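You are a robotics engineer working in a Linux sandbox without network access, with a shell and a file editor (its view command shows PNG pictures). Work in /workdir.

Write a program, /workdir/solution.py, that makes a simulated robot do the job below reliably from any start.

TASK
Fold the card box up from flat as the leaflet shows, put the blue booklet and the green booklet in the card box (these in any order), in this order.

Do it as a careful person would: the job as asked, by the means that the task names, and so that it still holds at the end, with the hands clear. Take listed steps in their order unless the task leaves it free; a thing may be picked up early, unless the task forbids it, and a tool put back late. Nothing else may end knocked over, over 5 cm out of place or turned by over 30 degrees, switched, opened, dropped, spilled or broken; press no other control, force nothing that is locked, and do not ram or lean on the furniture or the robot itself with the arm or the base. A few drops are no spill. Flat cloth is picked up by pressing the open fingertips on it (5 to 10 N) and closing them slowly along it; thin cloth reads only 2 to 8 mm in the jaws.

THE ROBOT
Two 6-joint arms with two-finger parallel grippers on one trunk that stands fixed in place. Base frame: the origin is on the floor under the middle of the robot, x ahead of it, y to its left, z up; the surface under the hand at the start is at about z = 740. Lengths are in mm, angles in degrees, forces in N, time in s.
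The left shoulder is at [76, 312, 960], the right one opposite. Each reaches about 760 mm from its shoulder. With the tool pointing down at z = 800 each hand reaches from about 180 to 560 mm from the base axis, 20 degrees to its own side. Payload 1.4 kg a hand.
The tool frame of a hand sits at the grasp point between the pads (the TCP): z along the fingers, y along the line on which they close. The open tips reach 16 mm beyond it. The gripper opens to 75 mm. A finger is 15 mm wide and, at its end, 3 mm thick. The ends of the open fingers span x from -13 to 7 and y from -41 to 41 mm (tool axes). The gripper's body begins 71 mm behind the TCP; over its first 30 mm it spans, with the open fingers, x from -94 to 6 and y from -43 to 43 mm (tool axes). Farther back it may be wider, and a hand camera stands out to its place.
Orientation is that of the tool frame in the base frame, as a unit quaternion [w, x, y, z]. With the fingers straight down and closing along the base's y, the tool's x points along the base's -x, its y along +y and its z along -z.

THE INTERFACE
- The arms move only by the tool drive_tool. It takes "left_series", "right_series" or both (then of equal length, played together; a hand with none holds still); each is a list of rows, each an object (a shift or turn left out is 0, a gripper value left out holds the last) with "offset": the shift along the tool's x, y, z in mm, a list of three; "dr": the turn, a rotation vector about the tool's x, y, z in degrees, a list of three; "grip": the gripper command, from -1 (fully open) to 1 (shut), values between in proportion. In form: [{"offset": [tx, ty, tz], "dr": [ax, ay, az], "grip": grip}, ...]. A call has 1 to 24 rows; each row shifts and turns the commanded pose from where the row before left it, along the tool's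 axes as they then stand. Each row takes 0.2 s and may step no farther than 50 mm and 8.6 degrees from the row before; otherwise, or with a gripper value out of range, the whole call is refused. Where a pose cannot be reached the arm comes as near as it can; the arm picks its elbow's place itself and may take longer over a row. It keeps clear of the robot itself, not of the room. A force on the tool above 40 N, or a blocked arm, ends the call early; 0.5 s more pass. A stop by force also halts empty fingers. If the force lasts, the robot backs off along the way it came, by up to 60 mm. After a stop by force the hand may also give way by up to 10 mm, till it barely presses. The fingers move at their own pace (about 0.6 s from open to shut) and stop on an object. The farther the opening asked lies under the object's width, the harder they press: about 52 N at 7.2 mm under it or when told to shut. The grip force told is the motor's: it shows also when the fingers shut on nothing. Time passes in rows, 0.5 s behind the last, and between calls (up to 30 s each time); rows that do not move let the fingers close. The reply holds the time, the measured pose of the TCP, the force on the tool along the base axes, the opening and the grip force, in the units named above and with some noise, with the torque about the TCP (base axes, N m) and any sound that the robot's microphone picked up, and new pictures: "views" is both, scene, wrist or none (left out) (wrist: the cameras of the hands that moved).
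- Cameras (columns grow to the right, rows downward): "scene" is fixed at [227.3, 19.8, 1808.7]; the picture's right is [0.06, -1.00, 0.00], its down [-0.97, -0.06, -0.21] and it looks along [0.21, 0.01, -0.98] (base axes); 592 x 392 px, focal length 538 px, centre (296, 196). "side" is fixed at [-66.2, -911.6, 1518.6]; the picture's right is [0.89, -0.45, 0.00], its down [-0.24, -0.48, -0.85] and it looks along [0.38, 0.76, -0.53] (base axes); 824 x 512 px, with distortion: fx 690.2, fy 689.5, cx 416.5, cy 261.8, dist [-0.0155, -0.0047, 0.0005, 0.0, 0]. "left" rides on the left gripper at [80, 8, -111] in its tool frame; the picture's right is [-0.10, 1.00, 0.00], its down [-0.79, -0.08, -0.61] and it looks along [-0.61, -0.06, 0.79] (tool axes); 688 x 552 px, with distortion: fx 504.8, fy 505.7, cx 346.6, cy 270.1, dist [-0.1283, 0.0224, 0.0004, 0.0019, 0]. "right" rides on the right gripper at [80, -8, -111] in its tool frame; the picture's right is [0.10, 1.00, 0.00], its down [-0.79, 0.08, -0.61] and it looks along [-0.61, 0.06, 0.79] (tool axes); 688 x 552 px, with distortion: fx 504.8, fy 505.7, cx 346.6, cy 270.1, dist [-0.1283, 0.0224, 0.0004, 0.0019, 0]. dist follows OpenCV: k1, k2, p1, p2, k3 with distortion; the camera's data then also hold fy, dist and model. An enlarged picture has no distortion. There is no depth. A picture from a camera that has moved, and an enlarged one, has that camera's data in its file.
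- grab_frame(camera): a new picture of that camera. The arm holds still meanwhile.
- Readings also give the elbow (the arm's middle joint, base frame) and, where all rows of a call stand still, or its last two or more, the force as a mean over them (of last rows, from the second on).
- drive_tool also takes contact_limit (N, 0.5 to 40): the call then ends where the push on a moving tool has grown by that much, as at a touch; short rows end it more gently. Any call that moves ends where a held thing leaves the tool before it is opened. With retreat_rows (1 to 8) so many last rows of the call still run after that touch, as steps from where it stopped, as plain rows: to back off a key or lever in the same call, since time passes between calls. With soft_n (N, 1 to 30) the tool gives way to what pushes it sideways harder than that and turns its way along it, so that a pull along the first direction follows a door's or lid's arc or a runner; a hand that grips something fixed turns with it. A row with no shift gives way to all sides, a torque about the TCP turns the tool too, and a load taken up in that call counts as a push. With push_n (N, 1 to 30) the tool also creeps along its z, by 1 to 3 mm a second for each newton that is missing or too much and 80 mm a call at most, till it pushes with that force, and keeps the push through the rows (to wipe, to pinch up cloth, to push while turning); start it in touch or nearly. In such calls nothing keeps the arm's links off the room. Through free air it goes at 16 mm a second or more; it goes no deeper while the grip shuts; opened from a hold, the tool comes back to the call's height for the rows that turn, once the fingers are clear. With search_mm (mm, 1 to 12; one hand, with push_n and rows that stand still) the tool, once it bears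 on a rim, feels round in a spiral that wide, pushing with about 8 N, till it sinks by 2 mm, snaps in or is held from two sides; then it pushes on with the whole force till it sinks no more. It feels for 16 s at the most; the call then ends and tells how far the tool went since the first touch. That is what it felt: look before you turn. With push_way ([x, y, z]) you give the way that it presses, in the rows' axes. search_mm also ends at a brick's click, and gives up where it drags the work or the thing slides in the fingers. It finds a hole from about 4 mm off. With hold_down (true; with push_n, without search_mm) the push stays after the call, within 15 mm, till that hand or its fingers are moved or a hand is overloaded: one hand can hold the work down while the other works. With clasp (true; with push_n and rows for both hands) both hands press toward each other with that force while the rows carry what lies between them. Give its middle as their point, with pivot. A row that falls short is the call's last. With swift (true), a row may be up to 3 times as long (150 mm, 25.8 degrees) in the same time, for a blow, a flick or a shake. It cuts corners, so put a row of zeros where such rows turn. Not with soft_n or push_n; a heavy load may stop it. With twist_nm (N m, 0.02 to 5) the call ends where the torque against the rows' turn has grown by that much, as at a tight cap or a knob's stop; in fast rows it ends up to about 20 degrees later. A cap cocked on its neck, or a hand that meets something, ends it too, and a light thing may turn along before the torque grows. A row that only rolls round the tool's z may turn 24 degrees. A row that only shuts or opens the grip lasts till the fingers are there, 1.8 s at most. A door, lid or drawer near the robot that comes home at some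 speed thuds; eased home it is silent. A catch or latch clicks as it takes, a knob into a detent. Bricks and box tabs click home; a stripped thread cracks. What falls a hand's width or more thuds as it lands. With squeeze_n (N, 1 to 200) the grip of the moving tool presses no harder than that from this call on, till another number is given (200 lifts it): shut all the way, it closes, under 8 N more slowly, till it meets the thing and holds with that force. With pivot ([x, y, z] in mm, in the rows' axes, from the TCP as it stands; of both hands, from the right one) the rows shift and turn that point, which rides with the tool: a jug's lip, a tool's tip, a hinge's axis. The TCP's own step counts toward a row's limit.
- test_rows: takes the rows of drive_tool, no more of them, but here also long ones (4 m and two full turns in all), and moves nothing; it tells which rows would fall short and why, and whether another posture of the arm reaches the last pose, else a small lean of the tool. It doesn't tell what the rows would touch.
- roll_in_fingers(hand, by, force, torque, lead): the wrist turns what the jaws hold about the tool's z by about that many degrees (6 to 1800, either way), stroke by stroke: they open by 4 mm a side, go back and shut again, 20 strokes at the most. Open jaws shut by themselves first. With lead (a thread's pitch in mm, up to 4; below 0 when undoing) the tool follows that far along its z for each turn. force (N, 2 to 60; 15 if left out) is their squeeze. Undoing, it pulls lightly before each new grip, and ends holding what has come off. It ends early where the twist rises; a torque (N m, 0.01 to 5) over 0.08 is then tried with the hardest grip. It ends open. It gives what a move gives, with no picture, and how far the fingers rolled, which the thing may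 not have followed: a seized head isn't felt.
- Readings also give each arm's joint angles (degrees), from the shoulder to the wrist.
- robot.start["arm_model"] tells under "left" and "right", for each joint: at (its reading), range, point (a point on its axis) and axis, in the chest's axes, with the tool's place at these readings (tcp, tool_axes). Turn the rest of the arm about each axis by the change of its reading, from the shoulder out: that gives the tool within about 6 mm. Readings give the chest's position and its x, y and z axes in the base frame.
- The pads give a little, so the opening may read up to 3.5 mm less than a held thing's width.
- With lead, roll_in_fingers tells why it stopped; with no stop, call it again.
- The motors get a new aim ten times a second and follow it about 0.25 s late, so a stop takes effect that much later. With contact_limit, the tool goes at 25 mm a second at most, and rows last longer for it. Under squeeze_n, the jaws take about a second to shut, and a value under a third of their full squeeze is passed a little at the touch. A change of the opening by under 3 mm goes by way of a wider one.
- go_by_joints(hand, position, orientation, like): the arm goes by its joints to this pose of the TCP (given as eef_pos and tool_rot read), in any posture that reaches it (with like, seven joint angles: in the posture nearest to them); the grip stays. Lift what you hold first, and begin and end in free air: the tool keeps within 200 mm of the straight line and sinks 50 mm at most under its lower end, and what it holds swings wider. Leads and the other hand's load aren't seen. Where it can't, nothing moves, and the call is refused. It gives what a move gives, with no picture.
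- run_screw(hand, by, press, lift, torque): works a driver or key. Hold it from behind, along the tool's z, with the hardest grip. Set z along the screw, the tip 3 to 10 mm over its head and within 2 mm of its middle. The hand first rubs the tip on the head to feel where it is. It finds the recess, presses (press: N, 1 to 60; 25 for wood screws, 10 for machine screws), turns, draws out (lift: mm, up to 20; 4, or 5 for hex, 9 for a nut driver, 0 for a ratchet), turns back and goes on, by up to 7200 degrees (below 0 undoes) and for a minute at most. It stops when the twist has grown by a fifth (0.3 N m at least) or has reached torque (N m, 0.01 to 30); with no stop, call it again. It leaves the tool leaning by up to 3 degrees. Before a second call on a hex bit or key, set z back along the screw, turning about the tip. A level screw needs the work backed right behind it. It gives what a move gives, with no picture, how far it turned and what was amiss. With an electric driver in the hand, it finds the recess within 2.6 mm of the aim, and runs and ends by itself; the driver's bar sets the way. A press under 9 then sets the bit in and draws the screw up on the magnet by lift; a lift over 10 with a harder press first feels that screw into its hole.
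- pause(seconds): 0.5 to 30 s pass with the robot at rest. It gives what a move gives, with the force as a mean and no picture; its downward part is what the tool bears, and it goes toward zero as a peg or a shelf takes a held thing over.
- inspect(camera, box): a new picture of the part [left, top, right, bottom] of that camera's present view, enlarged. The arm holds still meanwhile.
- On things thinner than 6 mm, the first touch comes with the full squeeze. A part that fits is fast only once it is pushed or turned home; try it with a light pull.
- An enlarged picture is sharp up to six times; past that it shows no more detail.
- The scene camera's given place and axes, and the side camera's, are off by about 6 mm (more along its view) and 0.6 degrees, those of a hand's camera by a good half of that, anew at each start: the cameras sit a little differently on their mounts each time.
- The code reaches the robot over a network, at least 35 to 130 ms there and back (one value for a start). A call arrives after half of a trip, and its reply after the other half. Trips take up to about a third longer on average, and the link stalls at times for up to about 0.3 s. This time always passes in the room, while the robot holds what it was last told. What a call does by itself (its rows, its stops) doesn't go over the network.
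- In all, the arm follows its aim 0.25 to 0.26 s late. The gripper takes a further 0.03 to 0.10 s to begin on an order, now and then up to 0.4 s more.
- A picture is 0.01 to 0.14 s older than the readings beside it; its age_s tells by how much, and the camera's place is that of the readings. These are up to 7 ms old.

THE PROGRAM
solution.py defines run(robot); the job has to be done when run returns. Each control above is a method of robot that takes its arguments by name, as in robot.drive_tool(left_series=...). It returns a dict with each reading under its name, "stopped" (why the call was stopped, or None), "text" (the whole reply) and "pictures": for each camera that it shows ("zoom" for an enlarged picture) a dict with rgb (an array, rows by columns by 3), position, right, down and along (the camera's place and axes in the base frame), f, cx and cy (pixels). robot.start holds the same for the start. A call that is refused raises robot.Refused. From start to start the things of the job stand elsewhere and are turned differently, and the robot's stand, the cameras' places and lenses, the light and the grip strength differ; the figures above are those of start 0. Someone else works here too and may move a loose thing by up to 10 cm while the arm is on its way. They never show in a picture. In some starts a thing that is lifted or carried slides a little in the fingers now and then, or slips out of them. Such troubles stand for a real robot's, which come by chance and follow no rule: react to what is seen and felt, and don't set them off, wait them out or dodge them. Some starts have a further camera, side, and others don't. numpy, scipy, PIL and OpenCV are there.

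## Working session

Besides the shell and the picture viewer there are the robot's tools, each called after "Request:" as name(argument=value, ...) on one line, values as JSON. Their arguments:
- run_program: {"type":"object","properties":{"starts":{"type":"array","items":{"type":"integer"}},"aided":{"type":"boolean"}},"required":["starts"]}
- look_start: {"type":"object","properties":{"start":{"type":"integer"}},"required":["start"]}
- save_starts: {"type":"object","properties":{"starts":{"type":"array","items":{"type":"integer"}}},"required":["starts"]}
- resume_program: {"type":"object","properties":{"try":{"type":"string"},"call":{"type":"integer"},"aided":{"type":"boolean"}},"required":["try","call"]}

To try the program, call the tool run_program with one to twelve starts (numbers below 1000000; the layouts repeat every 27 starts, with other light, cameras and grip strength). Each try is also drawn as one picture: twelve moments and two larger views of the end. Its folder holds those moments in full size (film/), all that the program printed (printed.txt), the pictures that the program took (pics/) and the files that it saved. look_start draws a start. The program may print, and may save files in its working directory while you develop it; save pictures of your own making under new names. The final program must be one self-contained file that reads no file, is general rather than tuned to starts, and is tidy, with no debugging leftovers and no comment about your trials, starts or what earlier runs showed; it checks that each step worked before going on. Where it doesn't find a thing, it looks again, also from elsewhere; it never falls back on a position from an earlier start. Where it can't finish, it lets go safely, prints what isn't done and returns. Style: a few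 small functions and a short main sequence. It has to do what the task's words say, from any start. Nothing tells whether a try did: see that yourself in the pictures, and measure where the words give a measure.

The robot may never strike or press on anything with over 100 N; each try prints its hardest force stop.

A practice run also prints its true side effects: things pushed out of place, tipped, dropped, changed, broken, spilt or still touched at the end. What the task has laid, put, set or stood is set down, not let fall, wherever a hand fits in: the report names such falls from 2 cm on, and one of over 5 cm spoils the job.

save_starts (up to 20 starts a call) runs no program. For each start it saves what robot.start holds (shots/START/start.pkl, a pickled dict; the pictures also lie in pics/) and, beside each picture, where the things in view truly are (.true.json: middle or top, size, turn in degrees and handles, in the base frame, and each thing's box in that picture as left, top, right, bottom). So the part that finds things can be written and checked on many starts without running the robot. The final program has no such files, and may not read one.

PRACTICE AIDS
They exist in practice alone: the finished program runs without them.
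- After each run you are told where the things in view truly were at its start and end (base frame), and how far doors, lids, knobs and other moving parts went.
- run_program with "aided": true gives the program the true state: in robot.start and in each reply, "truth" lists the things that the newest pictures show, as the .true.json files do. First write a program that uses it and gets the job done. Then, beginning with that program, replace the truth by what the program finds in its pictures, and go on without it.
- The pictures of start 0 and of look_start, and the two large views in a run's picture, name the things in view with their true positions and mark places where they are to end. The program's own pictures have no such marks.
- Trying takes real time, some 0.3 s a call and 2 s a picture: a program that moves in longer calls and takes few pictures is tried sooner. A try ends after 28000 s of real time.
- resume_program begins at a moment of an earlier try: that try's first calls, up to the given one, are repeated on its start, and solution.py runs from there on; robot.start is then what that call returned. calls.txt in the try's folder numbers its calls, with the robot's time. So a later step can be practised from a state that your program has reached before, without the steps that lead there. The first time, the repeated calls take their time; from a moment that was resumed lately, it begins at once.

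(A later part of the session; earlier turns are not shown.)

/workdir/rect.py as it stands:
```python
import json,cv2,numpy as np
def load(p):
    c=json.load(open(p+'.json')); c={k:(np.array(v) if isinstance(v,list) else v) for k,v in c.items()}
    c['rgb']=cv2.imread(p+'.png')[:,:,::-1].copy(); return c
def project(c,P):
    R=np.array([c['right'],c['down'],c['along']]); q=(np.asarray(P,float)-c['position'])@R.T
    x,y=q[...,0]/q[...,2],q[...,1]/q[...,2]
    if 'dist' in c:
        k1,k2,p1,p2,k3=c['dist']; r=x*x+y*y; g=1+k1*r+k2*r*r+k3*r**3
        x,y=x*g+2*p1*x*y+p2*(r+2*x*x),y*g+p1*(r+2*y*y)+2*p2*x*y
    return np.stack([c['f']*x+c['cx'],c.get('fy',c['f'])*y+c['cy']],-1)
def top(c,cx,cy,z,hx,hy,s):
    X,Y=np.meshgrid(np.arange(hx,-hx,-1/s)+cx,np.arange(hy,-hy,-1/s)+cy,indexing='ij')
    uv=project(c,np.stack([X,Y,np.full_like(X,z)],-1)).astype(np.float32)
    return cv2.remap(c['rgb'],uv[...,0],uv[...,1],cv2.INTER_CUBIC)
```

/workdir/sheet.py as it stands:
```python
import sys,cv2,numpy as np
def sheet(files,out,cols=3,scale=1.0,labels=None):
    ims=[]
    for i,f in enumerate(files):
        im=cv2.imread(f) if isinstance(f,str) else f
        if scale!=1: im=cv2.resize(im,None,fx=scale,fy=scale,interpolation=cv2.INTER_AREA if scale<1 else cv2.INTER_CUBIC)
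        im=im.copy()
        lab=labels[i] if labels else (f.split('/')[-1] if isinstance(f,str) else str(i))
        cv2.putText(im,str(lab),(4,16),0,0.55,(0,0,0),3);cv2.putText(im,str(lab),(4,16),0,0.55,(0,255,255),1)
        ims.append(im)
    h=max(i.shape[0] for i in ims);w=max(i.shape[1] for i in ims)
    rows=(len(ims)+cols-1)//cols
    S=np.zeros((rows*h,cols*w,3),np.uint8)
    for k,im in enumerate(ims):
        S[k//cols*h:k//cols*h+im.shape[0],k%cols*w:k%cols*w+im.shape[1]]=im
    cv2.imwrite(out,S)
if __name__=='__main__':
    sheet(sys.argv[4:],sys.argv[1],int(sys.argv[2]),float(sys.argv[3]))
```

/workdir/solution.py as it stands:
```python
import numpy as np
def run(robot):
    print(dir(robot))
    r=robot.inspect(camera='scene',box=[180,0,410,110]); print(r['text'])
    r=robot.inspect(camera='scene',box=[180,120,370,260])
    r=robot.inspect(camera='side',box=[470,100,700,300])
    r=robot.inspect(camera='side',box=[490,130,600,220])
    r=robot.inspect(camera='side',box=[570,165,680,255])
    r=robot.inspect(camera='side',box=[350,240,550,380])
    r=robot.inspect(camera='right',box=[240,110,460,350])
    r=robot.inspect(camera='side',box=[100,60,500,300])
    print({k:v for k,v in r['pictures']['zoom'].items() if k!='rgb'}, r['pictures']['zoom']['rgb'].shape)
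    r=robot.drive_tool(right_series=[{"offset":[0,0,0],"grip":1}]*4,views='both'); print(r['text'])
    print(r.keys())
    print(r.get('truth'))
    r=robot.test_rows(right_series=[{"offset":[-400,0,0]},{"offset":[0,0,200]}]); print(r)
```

View /workdir/view/a.png

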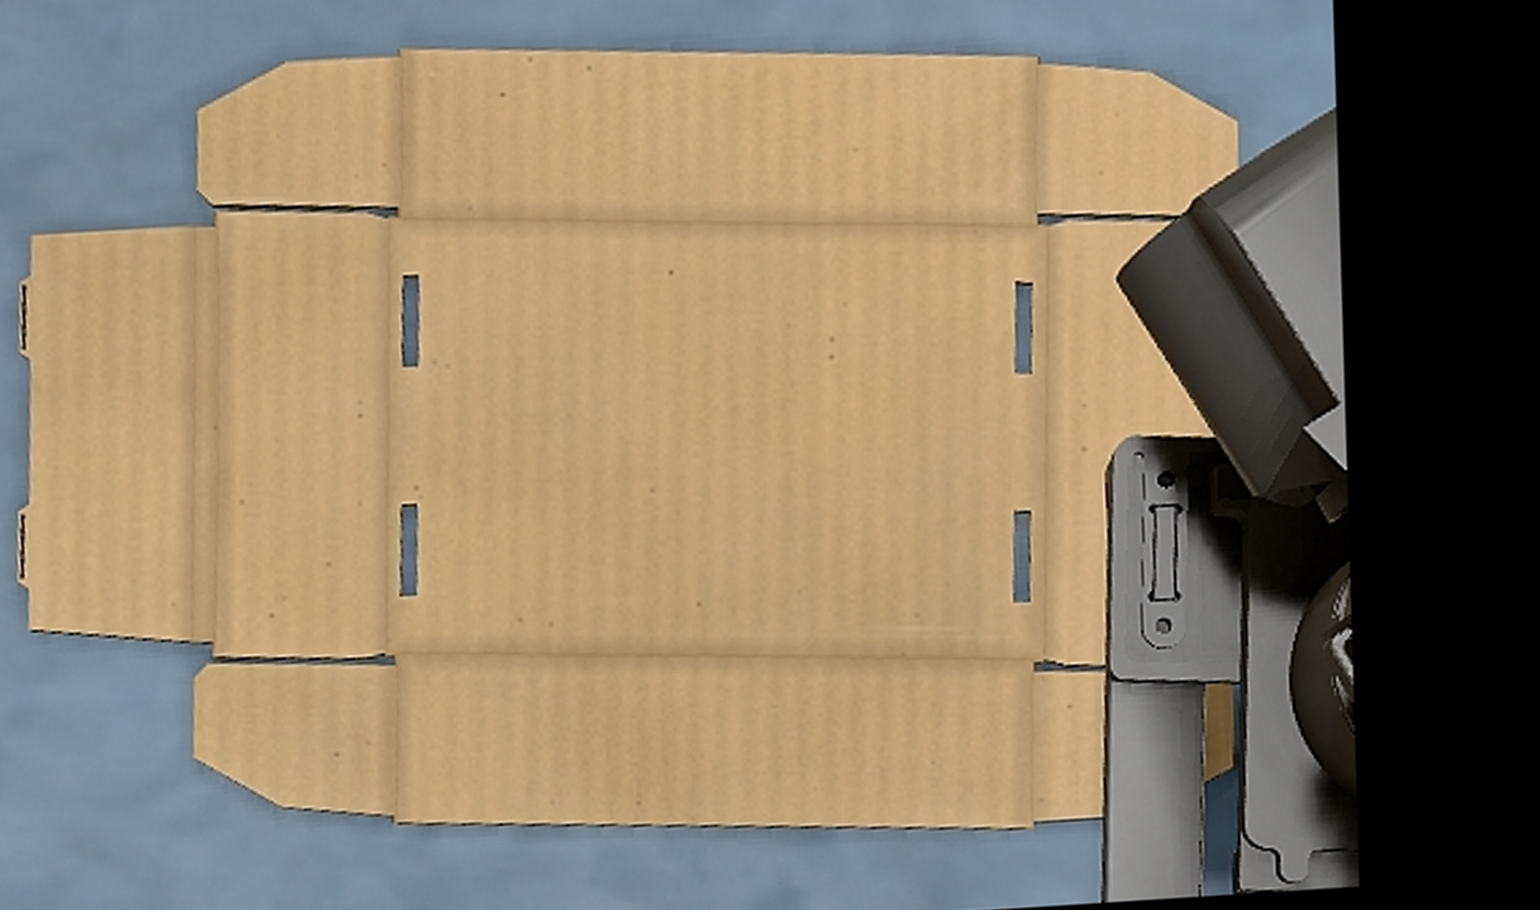

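View /workdir/runs/003_start0/pics/009_right.png

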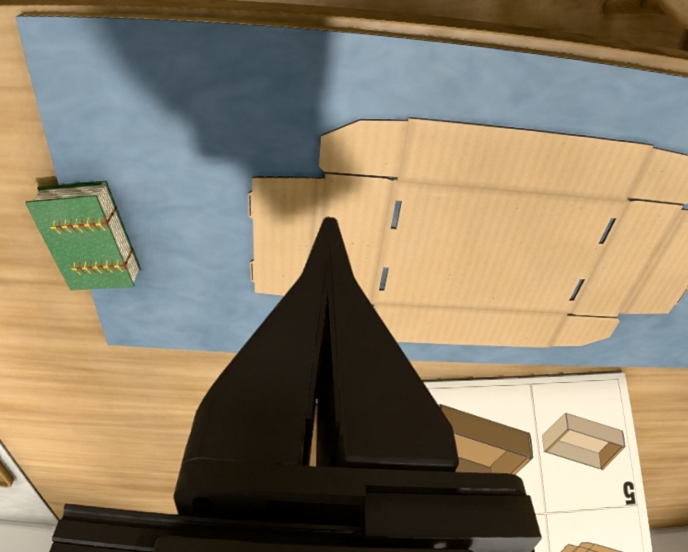

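```bash
cd /workdir
cat > kin.py <<'E'
import pickle,numpy as np
from scipy.spatial.transform import Rotation as Rot
from scipy.optimize import least_squares
M=pickle.load(open('/workdir/shots/0/start.pkl','rb'))['arm_model']
J=[0,1,3,4,5,6]
def fk(side,q,pts=False):
    m=M[side]; R=np.eye(3); t=np.zeros(3); P=[]
    for k,j in enumerate(J):
        a=np.array(m['axis'][j]); a=a/np.linalg.norm(a); p=np.array(m['point'][j])
        P.append(R@p+t+[0,0,960])
        r=Rot.from_rotvec(a*np.radians(q[k]-m['at'][j])).as_matrix()
        t=R@(p-r@p)+t; R=R@r
    out=R@np.array(m['tcp'])+t+[0,0,960], R@np.array(m['tool_axes']).T
    return out+(P,) if pts else out
def ik(side,p,R,q0=None):
    m=M[side]; rg=np.array(m['range'])[J]
    if q0 is None:
        a=np.degrees(np.arctan2(300-p[1],p[0]-60) if side=='left' else np.arctan2(p[1]+300,p[0]-60))
        q0=[a,50,90,40,90,0]
    def f(q):
        pp,RR=fk(side,q); return np.r_[pp-p,200*Rot.from_matrix(RR@R.T).as_rotvec()]
    s=least_squares(f,np.clip(q0,rg[:,0]+1,rg[:,1]-1),bounds=(rg[:,0],rg[:,1]),xtol=1e-4,ftol=1e-4)
    return s.x,np.linalg.norm(s.fun)
DOWN=np.diag([-1.,1,-1])
def ori(yaw=0,lean=(0,0)):
    """yaw about z, then fingers lean to point toward +x by lean[0], +y by lean[1]"""
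    return Rot.from_rotvec(np.radians([lean[1],-lean[0],0])).as_matrix()@Rot.from_euler('z',yaw,degrees=True).as_matrix()@DOWN
if __name__=='__main__':
    np.set_printoptions(precision=0,suppress=True,linewidth=150)
    for c in [(312,24),(416,20),(516,90),(466,-28)]:
      for side,sg in (('right',1),('left',-1)):
        for name,d in [('back',(112,-sg*30)),('front',(-112,-sg*30))]:
          for yaw,lean in [(0,(0,0)),(90,(0,0)),(90,(0,30)),(-90,(0,30)),(90,(0,45))]:
            q,e=ik(side,np.array([c[0]+d[0],c[1]+d[1],768.]),ori(sg*yaw,(lean[0],sg*lean[1])))
            print(c,side,name,yaw,lean,q,round(e))
E
python3 kin.py
```

```text
(312, 24) right back 0 (0, 0) [36. 65. 54. 62. 90. 36.] 0
(312, 24) right back 90 (0, 0) [ 43.  63.  57.  60.  90. -47.] 0
(312, 24) right back 90 (0, 30) [ 34.  46.  92.  24.  66. -52.] 0
(312, 24) right back -90 (0, 30) [ 25.  46. 103.  17.  63. 118.] 2
(312, 24) right back 90 (0, 45) [ 30.  43. 103.   7.  52. -51.] 0
(312, 24) right front 0 (0, 0) [ 58.  33. 114.  33.  90.  58.] 0
(312, 24) right front 90 (0, 0) [ 67.  36. 109.  35.  90. -22.] 0
(312, 24) right front 90 (0, 30) [ 61.  20. 139.  -6.  76. -26.] 0
(312, 24) right front -90 (0, 30) [ 37.  27. 147.  -8.  60. 118.] 57
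(312, 24) right front 90 (0, 45) [ 56.  20. 152. -32.  67. -25.] 0
(312, 24) left back 0 (0, 0) [31. 57. 68. 54. 90. 31.] 0
(312, 24) left back 90 (0, 0) [ 39.  55.  73.  52.  90. -51.] 0
(312, 24) left back 90 (0, 30) [ 29.  41.  99.  23.  64. -57.] 0
(312, 24) left back -90 (0, 30) [ 19.  44. 108.  18.  62. 112.] 0
(312, 24) left back 90 (0, 45) [ 24.  40. 108.  10.  50. -58.] 0
(312, 24) left front 0 (0, 0) [ 53.  27. 125.  28.  90.  53.] 0
(312, 24) left front 90 (0, 0) [ 64.  29. 121.  30.  90. -26.] 0
(312, 24) left front 90 (0, 30) [ 55.  14. 149.  -8.  73. -31.] 0
(312, 24) left front -90 (0, 30) [ 32.  23. 157. -14.  61. 118.] 34
(312, 24) left front 90 (0, 45) [ 49.  15. 160. -32.  62. -32.] 0
(416, 20) right back 0 (0, 0) [29. 85. 14. 74. 90. 30.] 35
(416, 20) right back 90 (0, 0) [ 36.  85.  14.  76.  90. -55.] 26
(416, 20) right back 90 (0, 30) [ 28.  67.  50.  48.  64. -59.] 0
(416, 20) right back -90 (0, 30) [ 20.  64.  66.  39.  62. 113.] 0
(416, 20) right back 90 (0, 45) [ 24.  61.  66.  31.  50. -58.] 0
(416, 20) right front 0 (0, 0) [45. 43. 95. 42. 90. 45.] 0
(416, 20) right front 90 (0, 0) [ 54.  44.  93.  42.  90. -36.] 0
(416, 20) right front 90 (0, 30) [ 45.  29. 123.   6.  69. -41.] 0
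(416, 20) right front -90 (0, 30) [ 31.  34. 131.   2.  62. 118.] 25
(416, 20) right front 90 (0, 45) [ 40.  28. 134. -14.  57. -40.] 0
(416, 20) left back 0 (0, 0) [26. 84. 14. 77. 90. 26.] 23
(416, 20) left back 90 (0, 0) [ 32.  85.  14.  79.  90. -58.] 12
(416, 20) left back 90 (0, 30) [ 24.  62.  59.  46.  63. -63.] 0
(416, 20) left back -90 (0, 30) [ 15.  62.  71.  39.  61. 108.] 0
(416, 20) left back 90 (0, 45) [ 19.  59.  71.  32.  48. -64.] 0
(416, 20) left front 0 (0, 0) [ 41.  39. 104.  37.  90.  41.] 0
(416, 20) left front 90 (0, 0) [ 50.  39. 104.  38.  90. -40.] 0
(416, 20) left front 90 (0, 30) [ 40.  25. 129.   5.  67. -46.] 0
(416, 20) left front -90 (0, 30) [ 27.  30. 138.  -2.  63. 118.] 8
(416, 20) left front 90 (0, 45) [ 34.  25. 139. -13.  54. -47.] 0
(516, 90) right back 0 (0, 0) [30. 86. 14. 56. 90. 33.] 112
(516, 90) right back 90 (0, 0) [ 35.  86.  14.  58.  90. -58.] 103
(516, 90) right back 90 (0, 30) [ 29.  87.  14.  49.  65. -53.] 60
(516, 90) right back -90 (0, 30) [ 23.  91.  14.  54.  64. 118.] 43
(516, 90) right back 90 (0, 45) [ 26.  89.  14.  42.  52. -50.] 41
(516, 90) right front 0 (0, 0) [43. 77. 29. 74. 90. 43.] 0
(516, 90) right front 90 (0, 0) [ 50.  78.  27.  75.  90. -40.] 0
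(516, 90) right front 90 (0, 30) [ 42.  50.  84.  25.  68. -43.] 0
(516, 90) right front -90 (0, 30) [ 32.  51.  94.  22.  63. 118.] 28
(516, 90) right front 90 (0, 45) [ 38.  46.  99.   4.  56. -42.] 0
(516, 90) left back 0 (0, 0) [16. 85. 14. 67. 90. 17.] 66
(516, 90) left back 90 (0, 0) [ 22.  85.  14.  71.  90. -70.] 48
(516, 90) left back 90 (0, 30) [ 14.  85.  14.  67.  61. -72.] 25
(516, 90) left back -90 (0, 30) [  6.  90.  14.  68.  61. 100.] 19
(516, 90) left back 90 (0, 45) [ 10.  87.  14.  64.  46. -74.] 17
(516, 90) left front 0 (0, 0) [25. 47. 88. 45. 90. 25.] 0
(516, 90) left front 90 (0, 0) [ 33.  44.  94.  42.  90. -57.] 0
(516, 90) left front 90 (0, 30) [ 21.  34. 112.  22.  62. -66.] 0
(516, 90) left front -90 (0, 30) [ 10.  40. 117.  18.  60. 101.] 0
(516, 90) left front 90 (0, 45) [ 15.  35. 117.  13.  47. -69.] 0
(466, -28) right back 0 (0, 0) [23. 85. 14. 71. 90. 24.] 50
(466, -28) right back 90 (0, 0) [ 29.  85.  14.  73.  90. -62.] 37
(466, -28) right back 90 (0, 30) [ 21.  85.  14.  69.  62. -66.] 3
(466, -28) right back -90 (0, 30) [ 13.  77.  41.  55.  61. 105.] 0
(466, -28) right back 90 (0, 45) [ 17.  73.  41.  49.  47. -67.] 0
(466, -28) right front 0 (0, 0) [36. 45. 93. 43. 90. 36.] 0
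(466, -28) right front 90 (0, 0) [ 44.  44.  95.  42.  90. -46.] 0
(466, -28) right front 90 (0, 30) [ 34.  31. 119.  12.  65. -52.] 0
(466, -28) right front -90 (0, 30) [ 22.  35. 128.   5.  62. 115.] 0
(466, -28) right front 90 (0, 45) [ 28.  30. 128.  -3.  51. -53.] 0
(466, -28) left back 0 (0, 0) [28. 85. 14. 67. 90. 29.] 65
(466, -28) left back 90 (0, 0) [ 33.  85.  14.  69.  90. -58.] 55
(466, -28) left back 90 (0, 30) [ 26.  85.  14.  63.  64. -59.] 15
(466, -28) left back -90 (0, 30) [ 19.  84.  25.  60.  62. 112.] 0
(466, -28) left back 90 (0, 45) [ 22.  82.  24.  53.  49. -60.] 0
(466, -28) left front 0 (0, 0) [41. 51. 80. 49. 90. 41.] 0
(466, -28) left front 90 (0, 0) [ 49.  52.  79.  49.  90. -41.] 0
(466, -28) left front 90 (0, 30) [ 41.  36. 110.  13.  68. -45.] 0
(466, -28) left front -90 (0, 30) [ 29.  39. 119.   9.  63. 118.] 17
(466, -28) left front 90 (0, 45) [ 36.  34. 121.  -6.  55. -45.] 0
```

```bash
cd /workdir; cat > lib0.py <<'E'
import numpy as np, pickle
from scipy.spatial.transform import Rotation as Rot
np.set_printoptions(precision=1,suppress=True,linewidth=200)
DOWN=np.diag([-1.,1,-1])
def rv(v): return Rot.from_rotvec(np.radians(v)).as_matrix()
def vec(R): return np.degrees(Rot.from_matrix(R).as_rotvec())
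def ori(yaw=0,lx=0,ly=0): return rv([ly,-lx,0])@rv([0,0,yaw])@DOWN
class Bot:
    def __init__(s,robot):
        s.robot=robot; s.r=robot.start; s.n=0; s.truth={}; s.note(robot.start)
        s.cmd={h:s.pose(h) for h in ('left','right')}
    def note(s,r):
        if 'left_eef_pos' in r: s.r=r
        for t in r.get('truth',[]): s.truth[t['name']]=t
    def pose(s,h):
        w,x,y,z=s.r[h+'_tool_rot']; return np.array(s.r[h+'_eef_pos']),Rot.from_quat([x,y,z,w]).as_matrix()
    def rows(s,h,way,step=40,turn=8,grip=None):
        p,R=s.cmd[h]; out=[]
        for q,Q in way:
            q=np.array(q,float); Q=R if Q is None else Q
            d=vec(R.T@Q); n=int(max(1,np.ceil(np.linalg.norm(q-p)/step),np.ceil(np.linalg.norm(d)/turn)))
            dp=(q-p)/n
            for i in range(n):
                row={'offset':(R.T@dp).tolist(),'dr':(d/n).tolist()}
                if grip is not None: row['grip']=grip
                p=p+dp; R=R@rv(d/n); out.append((row,(p,R)))
        return out
    def go(s,step=40,turn=8,grip=None,tag='',quiet=False,**kw):
        ways={h:kw.pop(h) for h in ('left','right') if h in kw}
        S={h:s.rows(h,w if isinstance(w,list) else [w],step,turn,grip) for h,w in ways.items()}
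        n=max(map(len,S.values()))
        for h in S: S[h]+=[({'offset':[0,0,0]},S[h][-1][1])]*(n-len(S[h]))
        for i in range(0,n,24):
            r=s.robot.drive_tool(**{h+'_series':[x[0] for x in S[h][i:i+24]] for h in S},**kw); s.note(r); s.n+=1
            for h in S: s.cmd[h]=S[h][i:i+24][-1][1]
            if r['stopped']:
                print('   STOP',r['stopped'])
                for h in S: s.cmd[h]=s.pose(h)
                break
        if not quiet:
            for h in S: s.show(h,tag)
        return r
    def show(s,h,tag=''):
        p,R=s.pose(h); q,Q=s.cmd[h]
        print(s.n,tag,h[0],'p',p,'err',p-q,vec(R@Q.T),'F',np.array(s.r[h+'_contact_force']),'op',s.r[h+'_opening'],s.r.get('sound',''),s.angles())
    def angles(s):
        o=[]
        for n,t in s.truth.items():
            if 'now' in t and abs(t['now'])>0.5: o.append(''.join(w[0] for w in n.split()[2:])+'=%d'%t['now'])
        b=s.truth.get('card box')
        return ' '.join(o)+(' box %s %s t%s'%(b['centre'],b['yaw'],b['tilt']) if b else '')
    def grab(s,c):
        r=s.robot.grab_frame(camera=c); s.note(r); s.n+=1; return r['pictures'][c]
    def zoom(s,c,P,rad):
        cam=s.robot.start['pictures'][c] if c in s.robot.start['pictures'] else s.grab(c)
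        q=np.array([cam['right'],cam['down'],cam['along']])@(np.array(P)-cam['position'])
        u,v=cam['f']*q[:2]/q[2]+[cam['cx'],cam['cy']]; w=cam['f']*rad/q[2]; H,W=cam['rgb'].shape[:2]
        r=s.robot.inspect(camera=c,box=[int(max(0,u-w)),int(max(0,v-w*.66)),int(min(W,u+w)),int(min(H,v+w*.66))]); s.note(r); s.n+=1
        return r['pictures']['zoom']
E
cat > e1.py <<'E'
def run(robot):
    b=Bot(robot); c=np.array(b.truth['card box']['centre']); log=[]
    b.go(left=([300,400,950],DOWN),right=([300,-300,950],DOWN),grip=1)
    for h,sg in (('right',1),('left',-1)):
        for d,o in [((0,-sg*60,120),(sg*90,0,sg*30)),((0,-sg*60,40),(sg*90,0,sg*30)),((-110,-sg*30,40),(sg*90,0,sg*30)),((100,-sg*30,40),(sg*90,10,sg*35)),((0,-sg*160,40),(0,0,0)),((0,-sg*60,40),(0,0,sg*30))]:
            b.go(**{h:(c+d,ori(*o))})
            b.go(**{h:[b.cmd[h]]*3},tag='still')
            pic=b.grab(h); log.append((h,pic,b.r,b.cmd[h]))
        p,R=b.cmd[h]
        for d in [(2,0,0),(2,0,0),(0,2,0),(0,2,0),(0,0,2),(0,0,2),(0,0,-2),(0,0,-2),(0,0,-2)]:
            b.go(**{h:(b.cmd[h][0]+d,R)},tag=str(d))
        r=b.go(**{h:(b.cmd[h][0]+[0,0,-50],R)},contact_limit=5,step=5); print(r['text'])
        b.go(**{h:[b.cmd[h]]*3},tag='still')
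        pic=b.grab(h); log.append((h,pic,b.r,b.cmd[h]))
        b.zoom('side',b.pose(h)[0],80)
        b.go(**{h:[(b.cmd[h][0]+[0,0,60],R),([300,-sg*350,950],DOWN)]})
    pickle.dump(log,open('log.pkl','wb'))
E
cat lib0.py e1.py > solution.py
```

```text
(no output)
```

Request:
run_program(starts=[2], aided=true)

```text
start 2: the program ran to its end; ended at 65 s after 65 calls; force stops 0; side effects: none; picture: runs/004_start2/film.png
truly, at the start (base frame, mm): card box middle [416.0, 18.0, 753.0], turned -90.0 degrees; blue booklet middle [472.0, 320.0, 763.0], turned -59.0 degrees; card box inside top [420.0, 18.0, 755.0], turned -90.0 degrees; green booklet middle [397.0, -329.0, 762.0], turned 54.0 degrees; card box right front ear middle [332.0, -100.0, 753.0], turned to 0.0 degrees (shut 90.0, open 0.0); card box left front ear middle [331.0, 134.0, 753.0], turned to 0.0 degrees (shut 90.0, open 0.0); card box right outer wall middle [417.0, -100.0, 753.0], turned to 0.0 degrees (shut 90.0, open 0.0); card box right wall top middle [417.0, -127.0, 753.0], turned to 0.0 degrees (shut 90.0, open 0.0); card box front wall middle [330.0, 17.0, 753.0], turned to -0.0 degrees (shut 90.0, open 0.0); card box left outer wall middle [415.0, 135.0, 753.0], turned to 0.0 degrees (shut 90.0, open 0.0); card box left wall top middle [415.0, 163.0, 753.0], turned to 0.0 degrees (shut 90.0, open 0.0); card box right inner wall middle [417.0, -154.0, 753.0], turned to 0.0 degrees (shut 90.0, open 0.0); card box left inner wall middle [415.0, 189.0, 753.0], turned to 0.0 degrees (shut 90.0, open 0.0); blue work board middle [406.0, 18.0, 746.0], turned -90.0 degrees; card box right back ear middle [501.0, -99.0, 753.0], turned to 0.0 degrees (shut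 90.0, open 0.0); card box left back ear middle [500.0, 135.0, 753.0], turned to 0.0 degrees (shut 90.0, open 0.0)
truly, at the end (base frame, mm): card box middle [416.0, 17.0, 753.0], turned -90.0 degrees; blue booklet middle [472.0, 320.0, 763.0], turned -59.0 degrees; card box inside top [420.0, 17.0, 755.0], turned -90.0 degrees; green booklet middle [397.0, -329.0, 762.0], turned 54.0 degrees; card box left inner wall middle [415.0, 189.0, 754.0], turned to -0.0 degrees (shut 90.0, open 0.0); card box left front ear middle [331.0, 134.0, 754.0], turned to 0.0 degrees (shut 90.0, open 0.0); card box left wall top middle [415.0, 162.0, 754.0], turned to -0.0 degrees (shut 90.0, open 0.0); card box right inner wall middle [417.0, -154.0, 753.0], turned to -0.0 degrees (shut 90.0, open 0.0); card box left outer wall middle [416.0, 135.0, 754.0], turned to 0.0 degrees (shut 90.0, open 0.0); card box right wall top middle [417.0, -127.0, 753.0], turned to -0.0 degrees (shut 90.0, open 0.0); card box right front ear middle [333.0, -100.0, 754.0], turned to 0.0 degrees (shut 90.0, open 0.0); card box right outer wall middle [417.0, -100.0, 753.0], turned to 0.0 degrees (shut 90.0, open 0.0); card box left back ear middle [500.0, 135.0, 754.0], turned to 0.0 degrees (shut 90.0, open 0.0); card box right back ear middle [501.0, -99.0, 754.0], turned to 0.0 degrees (shut 90.0, open 0.0); card box front wall middle [331.0, 17.0, 754.0], turned to 0.0 degrees (shut 90.0, open 0.0); blue work board middle [406.0, 18.0, 746.0], turned -90.0 degrees
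truly, parts that move: card box right front ear turns from 90 (shut) to 0 (open) degrees: 0 at the start, 0 to 0 on the way, 0 at the end; card box left front ear turns from 90 (shut) to 0 (open) degrees: 0 at the start, 0 to 0 on the way, 0 at the end; card box right outer wall turns from 90 (shut) to 0 (open) degrees: 0 at the start, 0 to 0 on the way, 0 at the end; card box right wall top turns from 90 (shut) to 0 (open) degrees: 0 at the start, 0 to 0 on the way, -0 at the end; card box front wall turns from 90 (shut) to 0 (open) degrees: -0 at the start, -0 to -0 on the way, 0 at the end; card box left outer wall turns from 90 (shut) to 0 (open) degrees: 0 at the start, 0 to 0 on the way, 0 at the end; card box left wall top turns from 90 (shut) to 0 (open) degrees: 0 at the start, 0 to 0 on the way, -0 at the end; card box right inner wall turns from 90 (shut) to 0 (open) degrees: 0 at the start, 0 to 0 on the way, -0 at the end
0.2] [ 0.6 -0.1  0.1] F [-0.9  0.9  1. ] op 0.1   box [416.0, 18.0, 753.0] -90.0 t0
54 (0, 2, 0) l p [417.9  81.9 793.3] err [-2.1  1.9  0.3] [ 0.6 -0.1  0. ] F [0.  0.3 0.5] op 0.1   box [416.0, 18.0, 753.0] -90.0 t0
55 (0, 2, 0) l p [418.7  83.9 793.1] err [-1.3  1.9  0.1] [ 0.6 -0.2  0.1] F [ 0.4  0.1 -0.7] op 0.1   box [416.0, 18.0, 753.0] -90.0 t0
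56 (0, 0, 2) l p [417.9  85.4 793.2] err [-2.1  3.4 -1.8] [ 0.8  0.1 -0. ] F [ 0.2 -0.5 -0.5] op 0.1   box [416.0, 18.0, 753.0] -90.0 t0
57 (0, 0, 2) l p [416.2  85.8 793.5] err [-3.8  3.8 -3.5] [ 0.9  0.5 -0. ] F [ 0.7 -0.6 -1.3] op 0.1   box [416.0, 18.0, 753.0] -90.0 t0
58 (0, 0, -2) l p [416.6  85.5 793.3] err [-3.4  3.5 -1.7] [0.8 0.4 0. ] F [-1.3  0.2 -0.3] op 0.1   box [416.0, 18.0, 753.0] -90.0 t0
59 (0, 0, -2) l p [417.5  85.6 792.9] err [-2.5  3.6 -0.1] [0.8 0.3 0.1] F [-3.4 -0.8  0.8] op 0.1   box [416.0, 18.0, 753.0] -90.0 t0
60 (0, 0, -2) l p [417.9  85.4 792.4] err [-2.1  3.4  1.4] [ 0.8  0.1 -0. ] F [-1.4 -0.1  0. ] op 0.1   box [416.0, 18.0, 753.0] -90.0 t0
   STOP stopped in row 8 (left hand): the force on the tool changed by as much as was asked; the commanded pose now lies on the row's line, as far along as the tool got
61  l p [417.3  84.6 770.7] err [0. 0. 0.] [0. 0. 0.] F [ 0.6 -1.6  0. ] op 0.1   box [416.0, 17.0, 753.0] -90.0 t0
time_s: 61.4
left_eef_pos: [417.3, 84.6, 770.7]
left_tool_rot: [-0.002, 0.0, 0.967, -0.255]
left_contact_force: [0.6, -1.6, 0.0]
left_moment: [0.03, 0.04, -0.02]
left_opening: 0.1
left_finger_force: 37.4
left_joint angles: [18.4, 46.3, 0.0, 95.1, 28.6, 62.0, 20.9]
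left_elbow: [259.8, 235.4, 1144.8]
right_eef_pos: [300.0, -347.3, 949.3]
right_tool_rot: [-0.003, 0.001, 1.0, -0.002]
right_contact_force: [0.8, 0.6, 0.6]
right_moment: [0.0, -0.01, 0.02]
right_opening: 0.0
right_finger_force: 37.4
right_joint angles: [-9.3, 4.3, 0.0, 107.3, 68.8, 90.3, -9.2]
right_elbow: [99.9, -306.8, 1223.5]
left joints allow a turn about the tool's z of: [140.0, -100.0]
chest position: [-0.0, -0.1, 960.0]
chest axes: [[1.0, 0.0, 0.0], [0.0, 1.0, 0.0], [0.0, 0.0, 1.0]]
stopped in row 8 (left hand): the force on the tool changed by as much as was asked; the commanded pose now lies on the row's line, as far along as the tool got
62 still l p [417.4  84.8 770.6] err [ 0.1  0.2 -0.1] [-0.  -0.1  0. ] F [-0.5 -0.3  0. ] op 0.1   box [416.0, 17.0, 753.0] -90.0 t0
65  l p [299.5 350.3 948.2] err [-0.5  0.3 -1.8] [-0.2  0.2 -0.1] F [3.8 0.9 0.6] op 0.1   box [416.0, 17.0, 753.0] -90.0 t0
```

```bash
cd /workdir; head -27 runs/004_start2/printed.txt | cut -c1-110; ls runs/004_start2 ; python3 sheet.py view/a.png 4 0.6 $(ls runs/004_start2/pics/*right.png runs/004_start2/pics/*zoom.png| grep -v /000 | sort | head -8)
```

```text
1  l p [298.3 401.8 952.2] err [-1.7  1.8  2.2] [ 0.6  0.2 -0.2] F [ 1.6  0.4 -0.3] op 0.1   box [416.0, 18.0,
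1  r p [ 300.4 -302.4  950.2] err [ 0.4 -2.4  0.2] [-0.2  0.2  0. ] F [ 0.6  0.  -0.6] op 0.0   box [416.0, 18
2  r p [416.7 -44.5 872.5] err [ 0.7 -2.5 -0.5] [ 0.1  0.1 -0.6] F [-4.6 -2.7 -1.5] op 0.0   box [416.0, 18.0,
3 still r p [415.7 -42.9 872.8] err [-0.3 -0.9 -0.2] [ 0.2  0.1 -0.3] F [-1.8 -1.1 -0.2] op 0.0   box [416.0, 
5  r p [417.6 -39.9 794.4] err [1.6 2.1 1.4] [ 0.3 -0.3 -0.2] F [-1.3 -1.2  0.8] op 0.0   box [416.0, 18.0, 75
6 still r p [417.8 -40.  794.7] err [1.8 2.  1.7] [ 0.3 -0.3 -0.3] F [ 0.1 -0.3  0.4] op 0.0   box [416.0, 18.
8  r p [305.4  -9.  790.8] err [-0.6  3.  -2.2] [-0.   0.3  0.1] F [ 1.6  0.  -0.6] op 0.0   box [416.0, 18.0,
9 still r p [305.6  -9.3 790.8] err [-0.4  2.7 -2.2] [-0.   0.3  0.1] F [ 0.6  0.2 -0.5] op 0.0   box [416.0, 
11  r p [515.7 -12.6 793. ] err [-0.3 -0.6  0. ] [-0.2 -0.2 -0.1] F [-6.9 -2.7  1.4] op 0.0   box [416.0, 18.0
12 still r p [515.8 -11.9 793.5] err [-0.2  0.1  0.5] [-0.1 -0.3 -0.1] F [-1.6 -0.4  0.6] op 0.0   box [416.0,
14  r p [ 415.6 -141.5  794.5] err [-0.4  0.5  1.5] [ 0.1 -0.1  0.2] F [ 4.4  1.5 -1.3] op 0.0   box [416.0, 1
15 still r p [ 415.5 -141.4  794.2] err [-0.5  0.6  1.2] [0.1 0.  0.3] F [1.2 0.1 0. ] op 0.0   box [416.0, 18
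17  r p [417.1 -44.  795.4] err [ 1.1 -2.   2.4] [-0.2 -0.2 -0.3] F [-4.3 -2.   0.3] op 0.0   box [416.0, 18.0
18 still r p [417.  -43.9 795.6] err [ 1.  -1.9  2.6] [-0.3 -0.3 -0.3] F [-1.5 -1.3  0.8] op 0.0   box [416.0,
20 (2, 0, 0) r p [418.8 -44.1 794.3] err [ 0.8 -2.1  1.3] [ 0.1 -0.2 -0.1] F [ 2.2  1.4 -0.4] op 0.0   box [41
21 (2, 0, 0) r p [420.2 -42.4 794. ] err [ 0.2 -0.4  1. ] [ 0.1 -0.1  0.1] F [-0.5  0.1  0.3] op 0.0   box [41
22 (0, 2, 0) r p [419.3 -41.  794.3] err [-0.7 -1.   1.3] [ 0.1 -0.1  0.1] F [-2.  -0.3  0. ] op 0.0   box [41
23 (0, 2, 0) r p [419.5 -39.4 794.7] err [-0.5 -1.4  1.7] [ 0.3 -0.1  0.1] F [-1.  -0.8  0. ] op 0.0   box [41
24 (0, 0, 2) r p [420.1 -38.5 795.7] err [ 0.1 -0.5  0.7] [ 0.3 -0.1  0.1] F [-2.5 -1.6  0.3] op 0.0   box [41
25 (0, 0, 2) r p [420.2 -38.5 796.9] err [ 0.2 -0.5 -0.1] [ 0.3 -0.1  0.1] F [-0.2 -0.1  0.1] op 0.0   box [41
26 (0, 0, -2) r p [420.3 -38.5 796.6] err [ 0.3 -0.5  1.6] [ 0.3 -0.1  0.1] F [-0.4  0.1  0.2] op 0.0   box [4
27 (0, 0, -2) r p [420.6 -38.6 794.7] err [ 0.6 -0.6  1.7] [ 0.3 -0.1  0.1] F [-0.8 -0.5 -0.3] op 0.0   box [4
28 (0, 0, -2) r p [421.4 -38.6 793.6] err [ 1.4 -0.6  2.6] [ 0.3 -0.3  0.1] F [0.1 0.8 0.5] op 0.0   box [416.
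   STOP stopped in row 7 (right hand): the force on the tool changed by as much as was asked; the commanded po
29  r p [421.2 -38.4 772.5] err [0. 0. 0.] [0. 0. 0.] F [-0.5 -0.2  1. ] op 0.0   box [416.0, 18.0, 753.0] -90
time_s: 30.1
left_eef_pos: [298.5, 402.6, 952.0]
calls.txt
film
film.png
log.pkl
pics
printed.txt
solution.py
```

View /workdir/view/a.png

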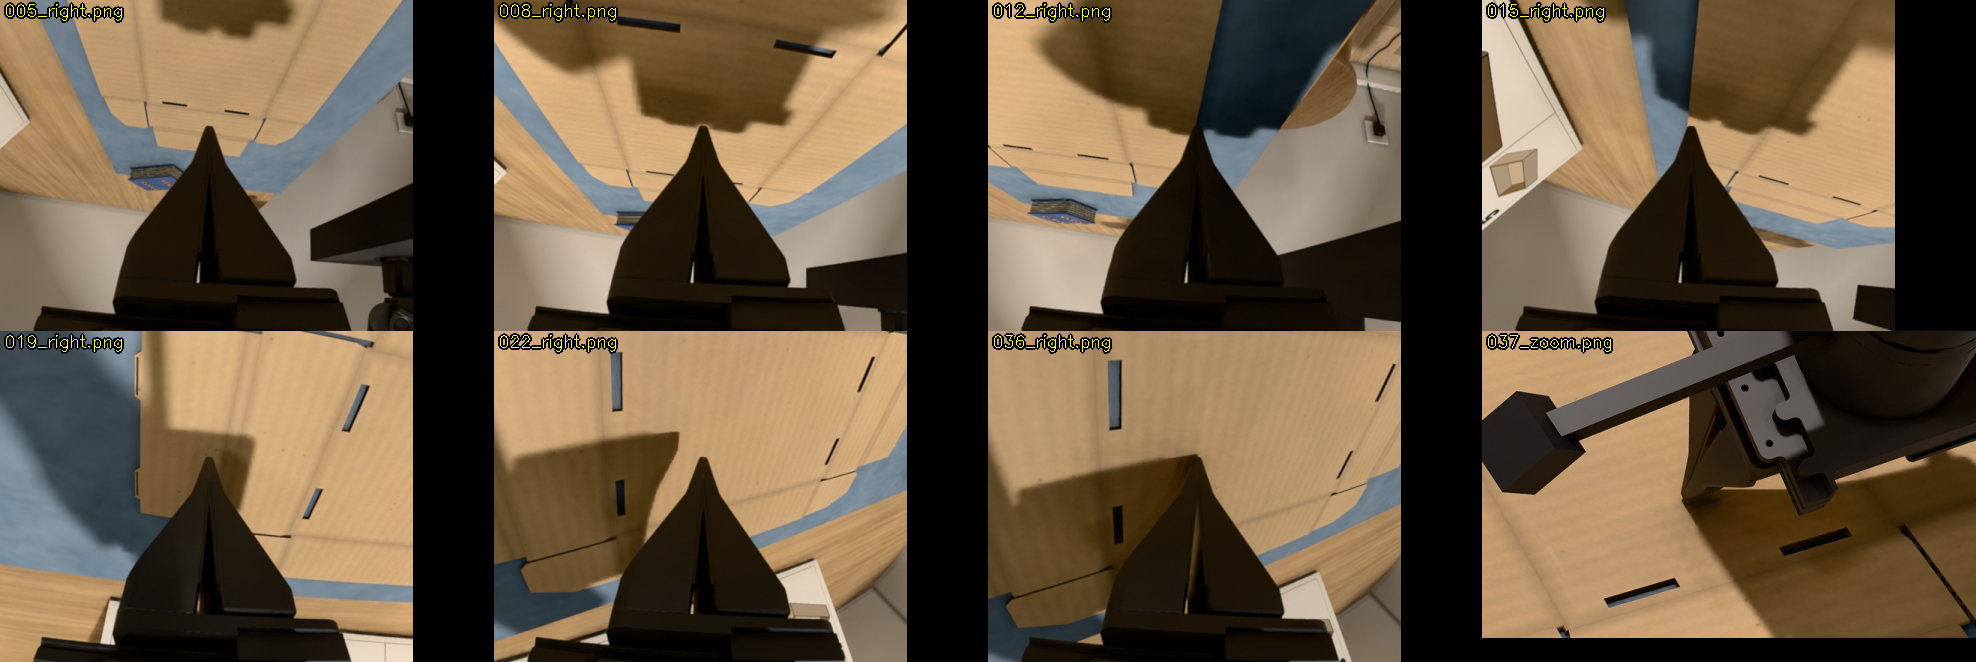

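```bash
cd /workdir; cat > fit0.py <<'E'
import numpy as np,cv2,pickle,sys
from scipy.spatial.transform import Rotation as Rot
from scipy.optimize import least_squares
from scipy.ndimage import map_coordinates
from rect import project,load
np.set_printoptions(precision=1,suppress=True,linewidth=200)
Q=[(109.7,0),(109.7,90.1),(107.2,90.1),(105.5,122),(92,147),(69.3,147),(65,143),(63,141.3),(59,141.3),(56,194),(45,194),(43,197.3),(23,197.3),(21,194),(0,194)]
def outline():
    q=np.array(Q,float); h=np.r_[q,q[::-1][1:]*[-1,1]]; o=np.r_[h,-h[1:]]
    polys=[o]+[np.array([(19.5,84.4),(19.5,89.2),(45.6,89.2),(45.6,84.4),(19.5,84.4)])[::sx*sy]*[sx,sy] for sx in(1,-1) for sy in (1,-1)]
    P=[];N=[]
    for o in polys:
        for a,b in zip(o[:-1],o[1:]):
            L=np.linalg.norm(b-a)
            if L<4.5: continue
            t=(b-a)/L
            for s in np.linspace(2,L-2,int(L/3)): P.append(a+t*s);N.append([t[1],-t[0]])
    return np.array(P),np.array(N)
OP,ON=outline()
def moved(c,x,pv):
    d=dict(c); R=Rot.from_rotvec(np.radians(x[3:])).as_matrix()
    d['position']=R@(c['position']-pv)+pv+x[:3]
    for k in('right','down','along'): d[k]=R@c[k]
    return d
def fit(c,ctr,yaw,pv,draw=None,prior=(8,8,8,4,4,4)):
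    im=cv2.GaussianBlur(c['rgb'].astype(np.float32),(0,0),1.0); s=(im[...,0]-im[...,2])/(im.sum(2)+10); v=im.max(2)
    Rz=Rot.from_euler('z',yaw,degrees=True).as_matrix()
    N=np.c_[ON,0*ON[:,0]]@Rz.T; P=np.c_[OP,0*OP[:,0]]@Rz.T+[ctr[0],ctr[1],755]
    x=np.zeros(6)
    for rng in (70,50,30,16,8,5,4):
        d=moved(c,x,pv); PP=P.copy(); PP[((d['position']-P)*N).sum(1)>0,2]=752.2
        uv=project(d,PP); T=np.cross(N,[0,0,1]); t=project(d,PP+T)-uv; n=np.c_[t[:,1],-t[:,0]]; n/=np.linalg.norm(n,axis=1)[:,None]
        n*=np.sign((n*(project(d,PP+N)-uv)).sum(1))[:,None]
        k=np.arange(-rng,rng+.1,.5); S=uv[:,None]+n[:,None]*k[None,:,None]
        pr=map_coordinates(s,[S[...,1],S[...,0]],order=1,cval=np.nan); vv=map_coordinates(v,[S[...,1],S[...,0]],order=1,cval=0)
        g=np.nan_to_num(pr[:,:-6]-pr[:,6:])*(pr[:,6:]<0.03)*(pr[:,:-6]>0.03)*(vv[:,:-6]>25)
        j=g.argmax(1); q=(PP-d['position']); ok=(g.max(1)>0.1)&(q@d['along']>0.6*np.linalg.norm(q,axis=1))
        tg=uv+n*k[j+3][:,None]
        f=lambda x: np.r_[((project(moved(c,x,pv),PP[ok])-tg[ok])*n[ok]).sum(1)/max(1,rng/6),x/prior]
        x=least_squares(f,x,loss='cauchy').x
    res=f(x)[:-6]
    if draw is not None:
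        o=c['rgb'][:,:,::-1].copy()
        for a,k in zip(project(moved(c,x,pv),PP),ok):
            if abs(a).max()<2000: cv2.circle(o,tuple(a.round().astype(int)),1,(0,255,0) if k else (0,0,255),-1)
        draw.append(o)
    return x,ok.sum(),np.median(abs(res))
if __name__=='__main__':
    from sheet import sheet
    D=[]
    for h,pic,r,cmd in pickle.load(open('runs/004_start2/log.pkl','rb')):
        x,n,e=fit(pic,(416,17.6),0.3,np.array(r[h+'_eef_pos']),D); print(h,r[h+'_eef_pos'],x,n,round(e,2))
    sheet(D,'view/a.png',5,0.55)
    import json
    for i in range(0,27,2):
        s=pickle.load(open(f'shots/{i}/start.pkl','rb')); t=json.load(open(f'shots/{i}/pics/000_scene.true.json'))['things'][0]
        for h in('left','right'):
            x,n,e=fit(s['pictures'][h],t['centre'],t['yaw']+90,np.array(s[h+'_eef_pos']))
            if n>100: print(i,h,x,n,round(e,2))
E
python3 fit0.py
```

```text
right [415.7, -42.9, 872.8] [ 0.2  6.4 -1.8 -0.6 -2.9  1.4] 201 0.01
right [417.8, -40.0, 794.7] [ 1.1  4.5 -1.5 -0.5 -2.9  1.3] 191 0.02
right [305.6, -9.3, 790.8] [  0.3   0.6 -48.1   3.6 -14.7   2. ] 39 0.28
right [515.8, -11.9, 793.5] [ -1.5   1.1 -55.7  11.2   3.5   8.3] 59 0.79
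right [415.5, -141.4, 794.2] [ 1.6  1.2 -5.5 -0.8 -1.9  2.3] 111 0.44
right [417.0, -43.9, 795.6] [ 2.8  2.  -5.8 -0.9 -2.7  1.7] 141 0.18
right [421.2, -38.2, 772.1] [ 2.1  1.8 -6.4 -0.9 -3.   1.6] 117 0.03
left [412.8, 81.5, 873.3] [ 1.5  2.9 -6.6  1.4 -0.2  0.4] 213 0.01
left [415.6, 81.0, 794.0] [ 1.3  2.9 -6.6  1.3 -0.1  0.1] 190 0.0
left [303.6, 53.0, 790.6] [ 3.1  5.2 -6.9  1.7 -0.3  0.2] 115 0.02
left [514.9, 49.4, 793.7] [ 1.3  2.1 -7.   1.3  0.1  0.3] 128 0.04
left [414.4, 179.3, 793.8] [-3.   1.4 -5.3  0.9  0.6 -0.1] 127 0.02
left [414.8, 80.5, 792.6] [-1.4  1.9 -7.1  1.   0.7 -0.4] 143 0.09
left [417.4, 84.8, 770.6] [-2.   0.8 -7.1  1.1  0.6 -0.5] 120 0.04
0 left [ 0.2 11.5  2.8  2.  -3.6 -1.3] 126 0.02
0 right [-4.9 12.2 -2.8  1.9 -3.2 -1.2] 309 0.03
2 left [-2.9  3.3 -6.1  1.3  0.5 -0.4] 301 0.43
2 right [ 0.9  3.7 -5.3 -0.7 -1.8  1.8] 288 0.03
4 left [-1.9  3.9  1.8  0.2 -0.1 -3.4] 284 0.02
4 right [-4.   4.7  0.5 -1.3 -3.  -2. ] 279 0.48
6 left [-3.3  1.1  3.5  0.7  2.2 -0.5] 289 0.48
6 right [ 2.8  0.3 -2.9 -1.8  1.8 -2.1] 276 0.48
8 left [  6.  -13.6   0.4  -4.1   2.6  -0.7] 140 0.02
8 right [-4.  -8.8  7.5 -2.2  1.7  0.2] 318 0.03
10 left [-1.   6.6  0.5 -0.3 -1.8  2.5] 118 0.12
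10 right [-7.1  9.1  0.7  0.2 -3.5  0.4] 328 0.04
12 left [-2.  -3.  -3.8 -1.4  0.8  5.4] 114 0.03
12 right [ 2.8 -5.8 -1.6 -3.9 -0.7 -2.5] 304 0.48
14 right [ 2.4  3.4 -6.7 -2.2 -1.5 -2.4] 298 0.41
16 left [ 0.9 -0.5 -2.6  1.  -1.  -0.5] 341 0.03
16 right [-1.   6.3 -1.7 -0.1 -2.2  1.2] 309 0.35
18 left [ 4.3  1.7 -1.8 -0.7  1.3 -4.4] 125 0.02
18 right [ 2.8  3.4 -6.8 -1.2 -0.6  0.4] 180 0.03
20 left [-2.6 -0.4  0.8 -1.7  2.1 -2. ] 106 0.03
20 right [-3.2 -6.1  0.6 -0.4 -2.4  2. ] 106 0.02
22 right [ 1.1 -8.3 -3.5 -0.1  3.3 -4. ] 364 0.01
24 right [-4.5 -3.6  6.3 -0.2 -1.5  0.7] 134 0.03
26 left [-5.8  0.3  2.  -0.  -5.3  1.5] 332 0.03
26 right [ 5.  -1.   3.5 -2.9 -0.6 -1.2] 311 0.03
```

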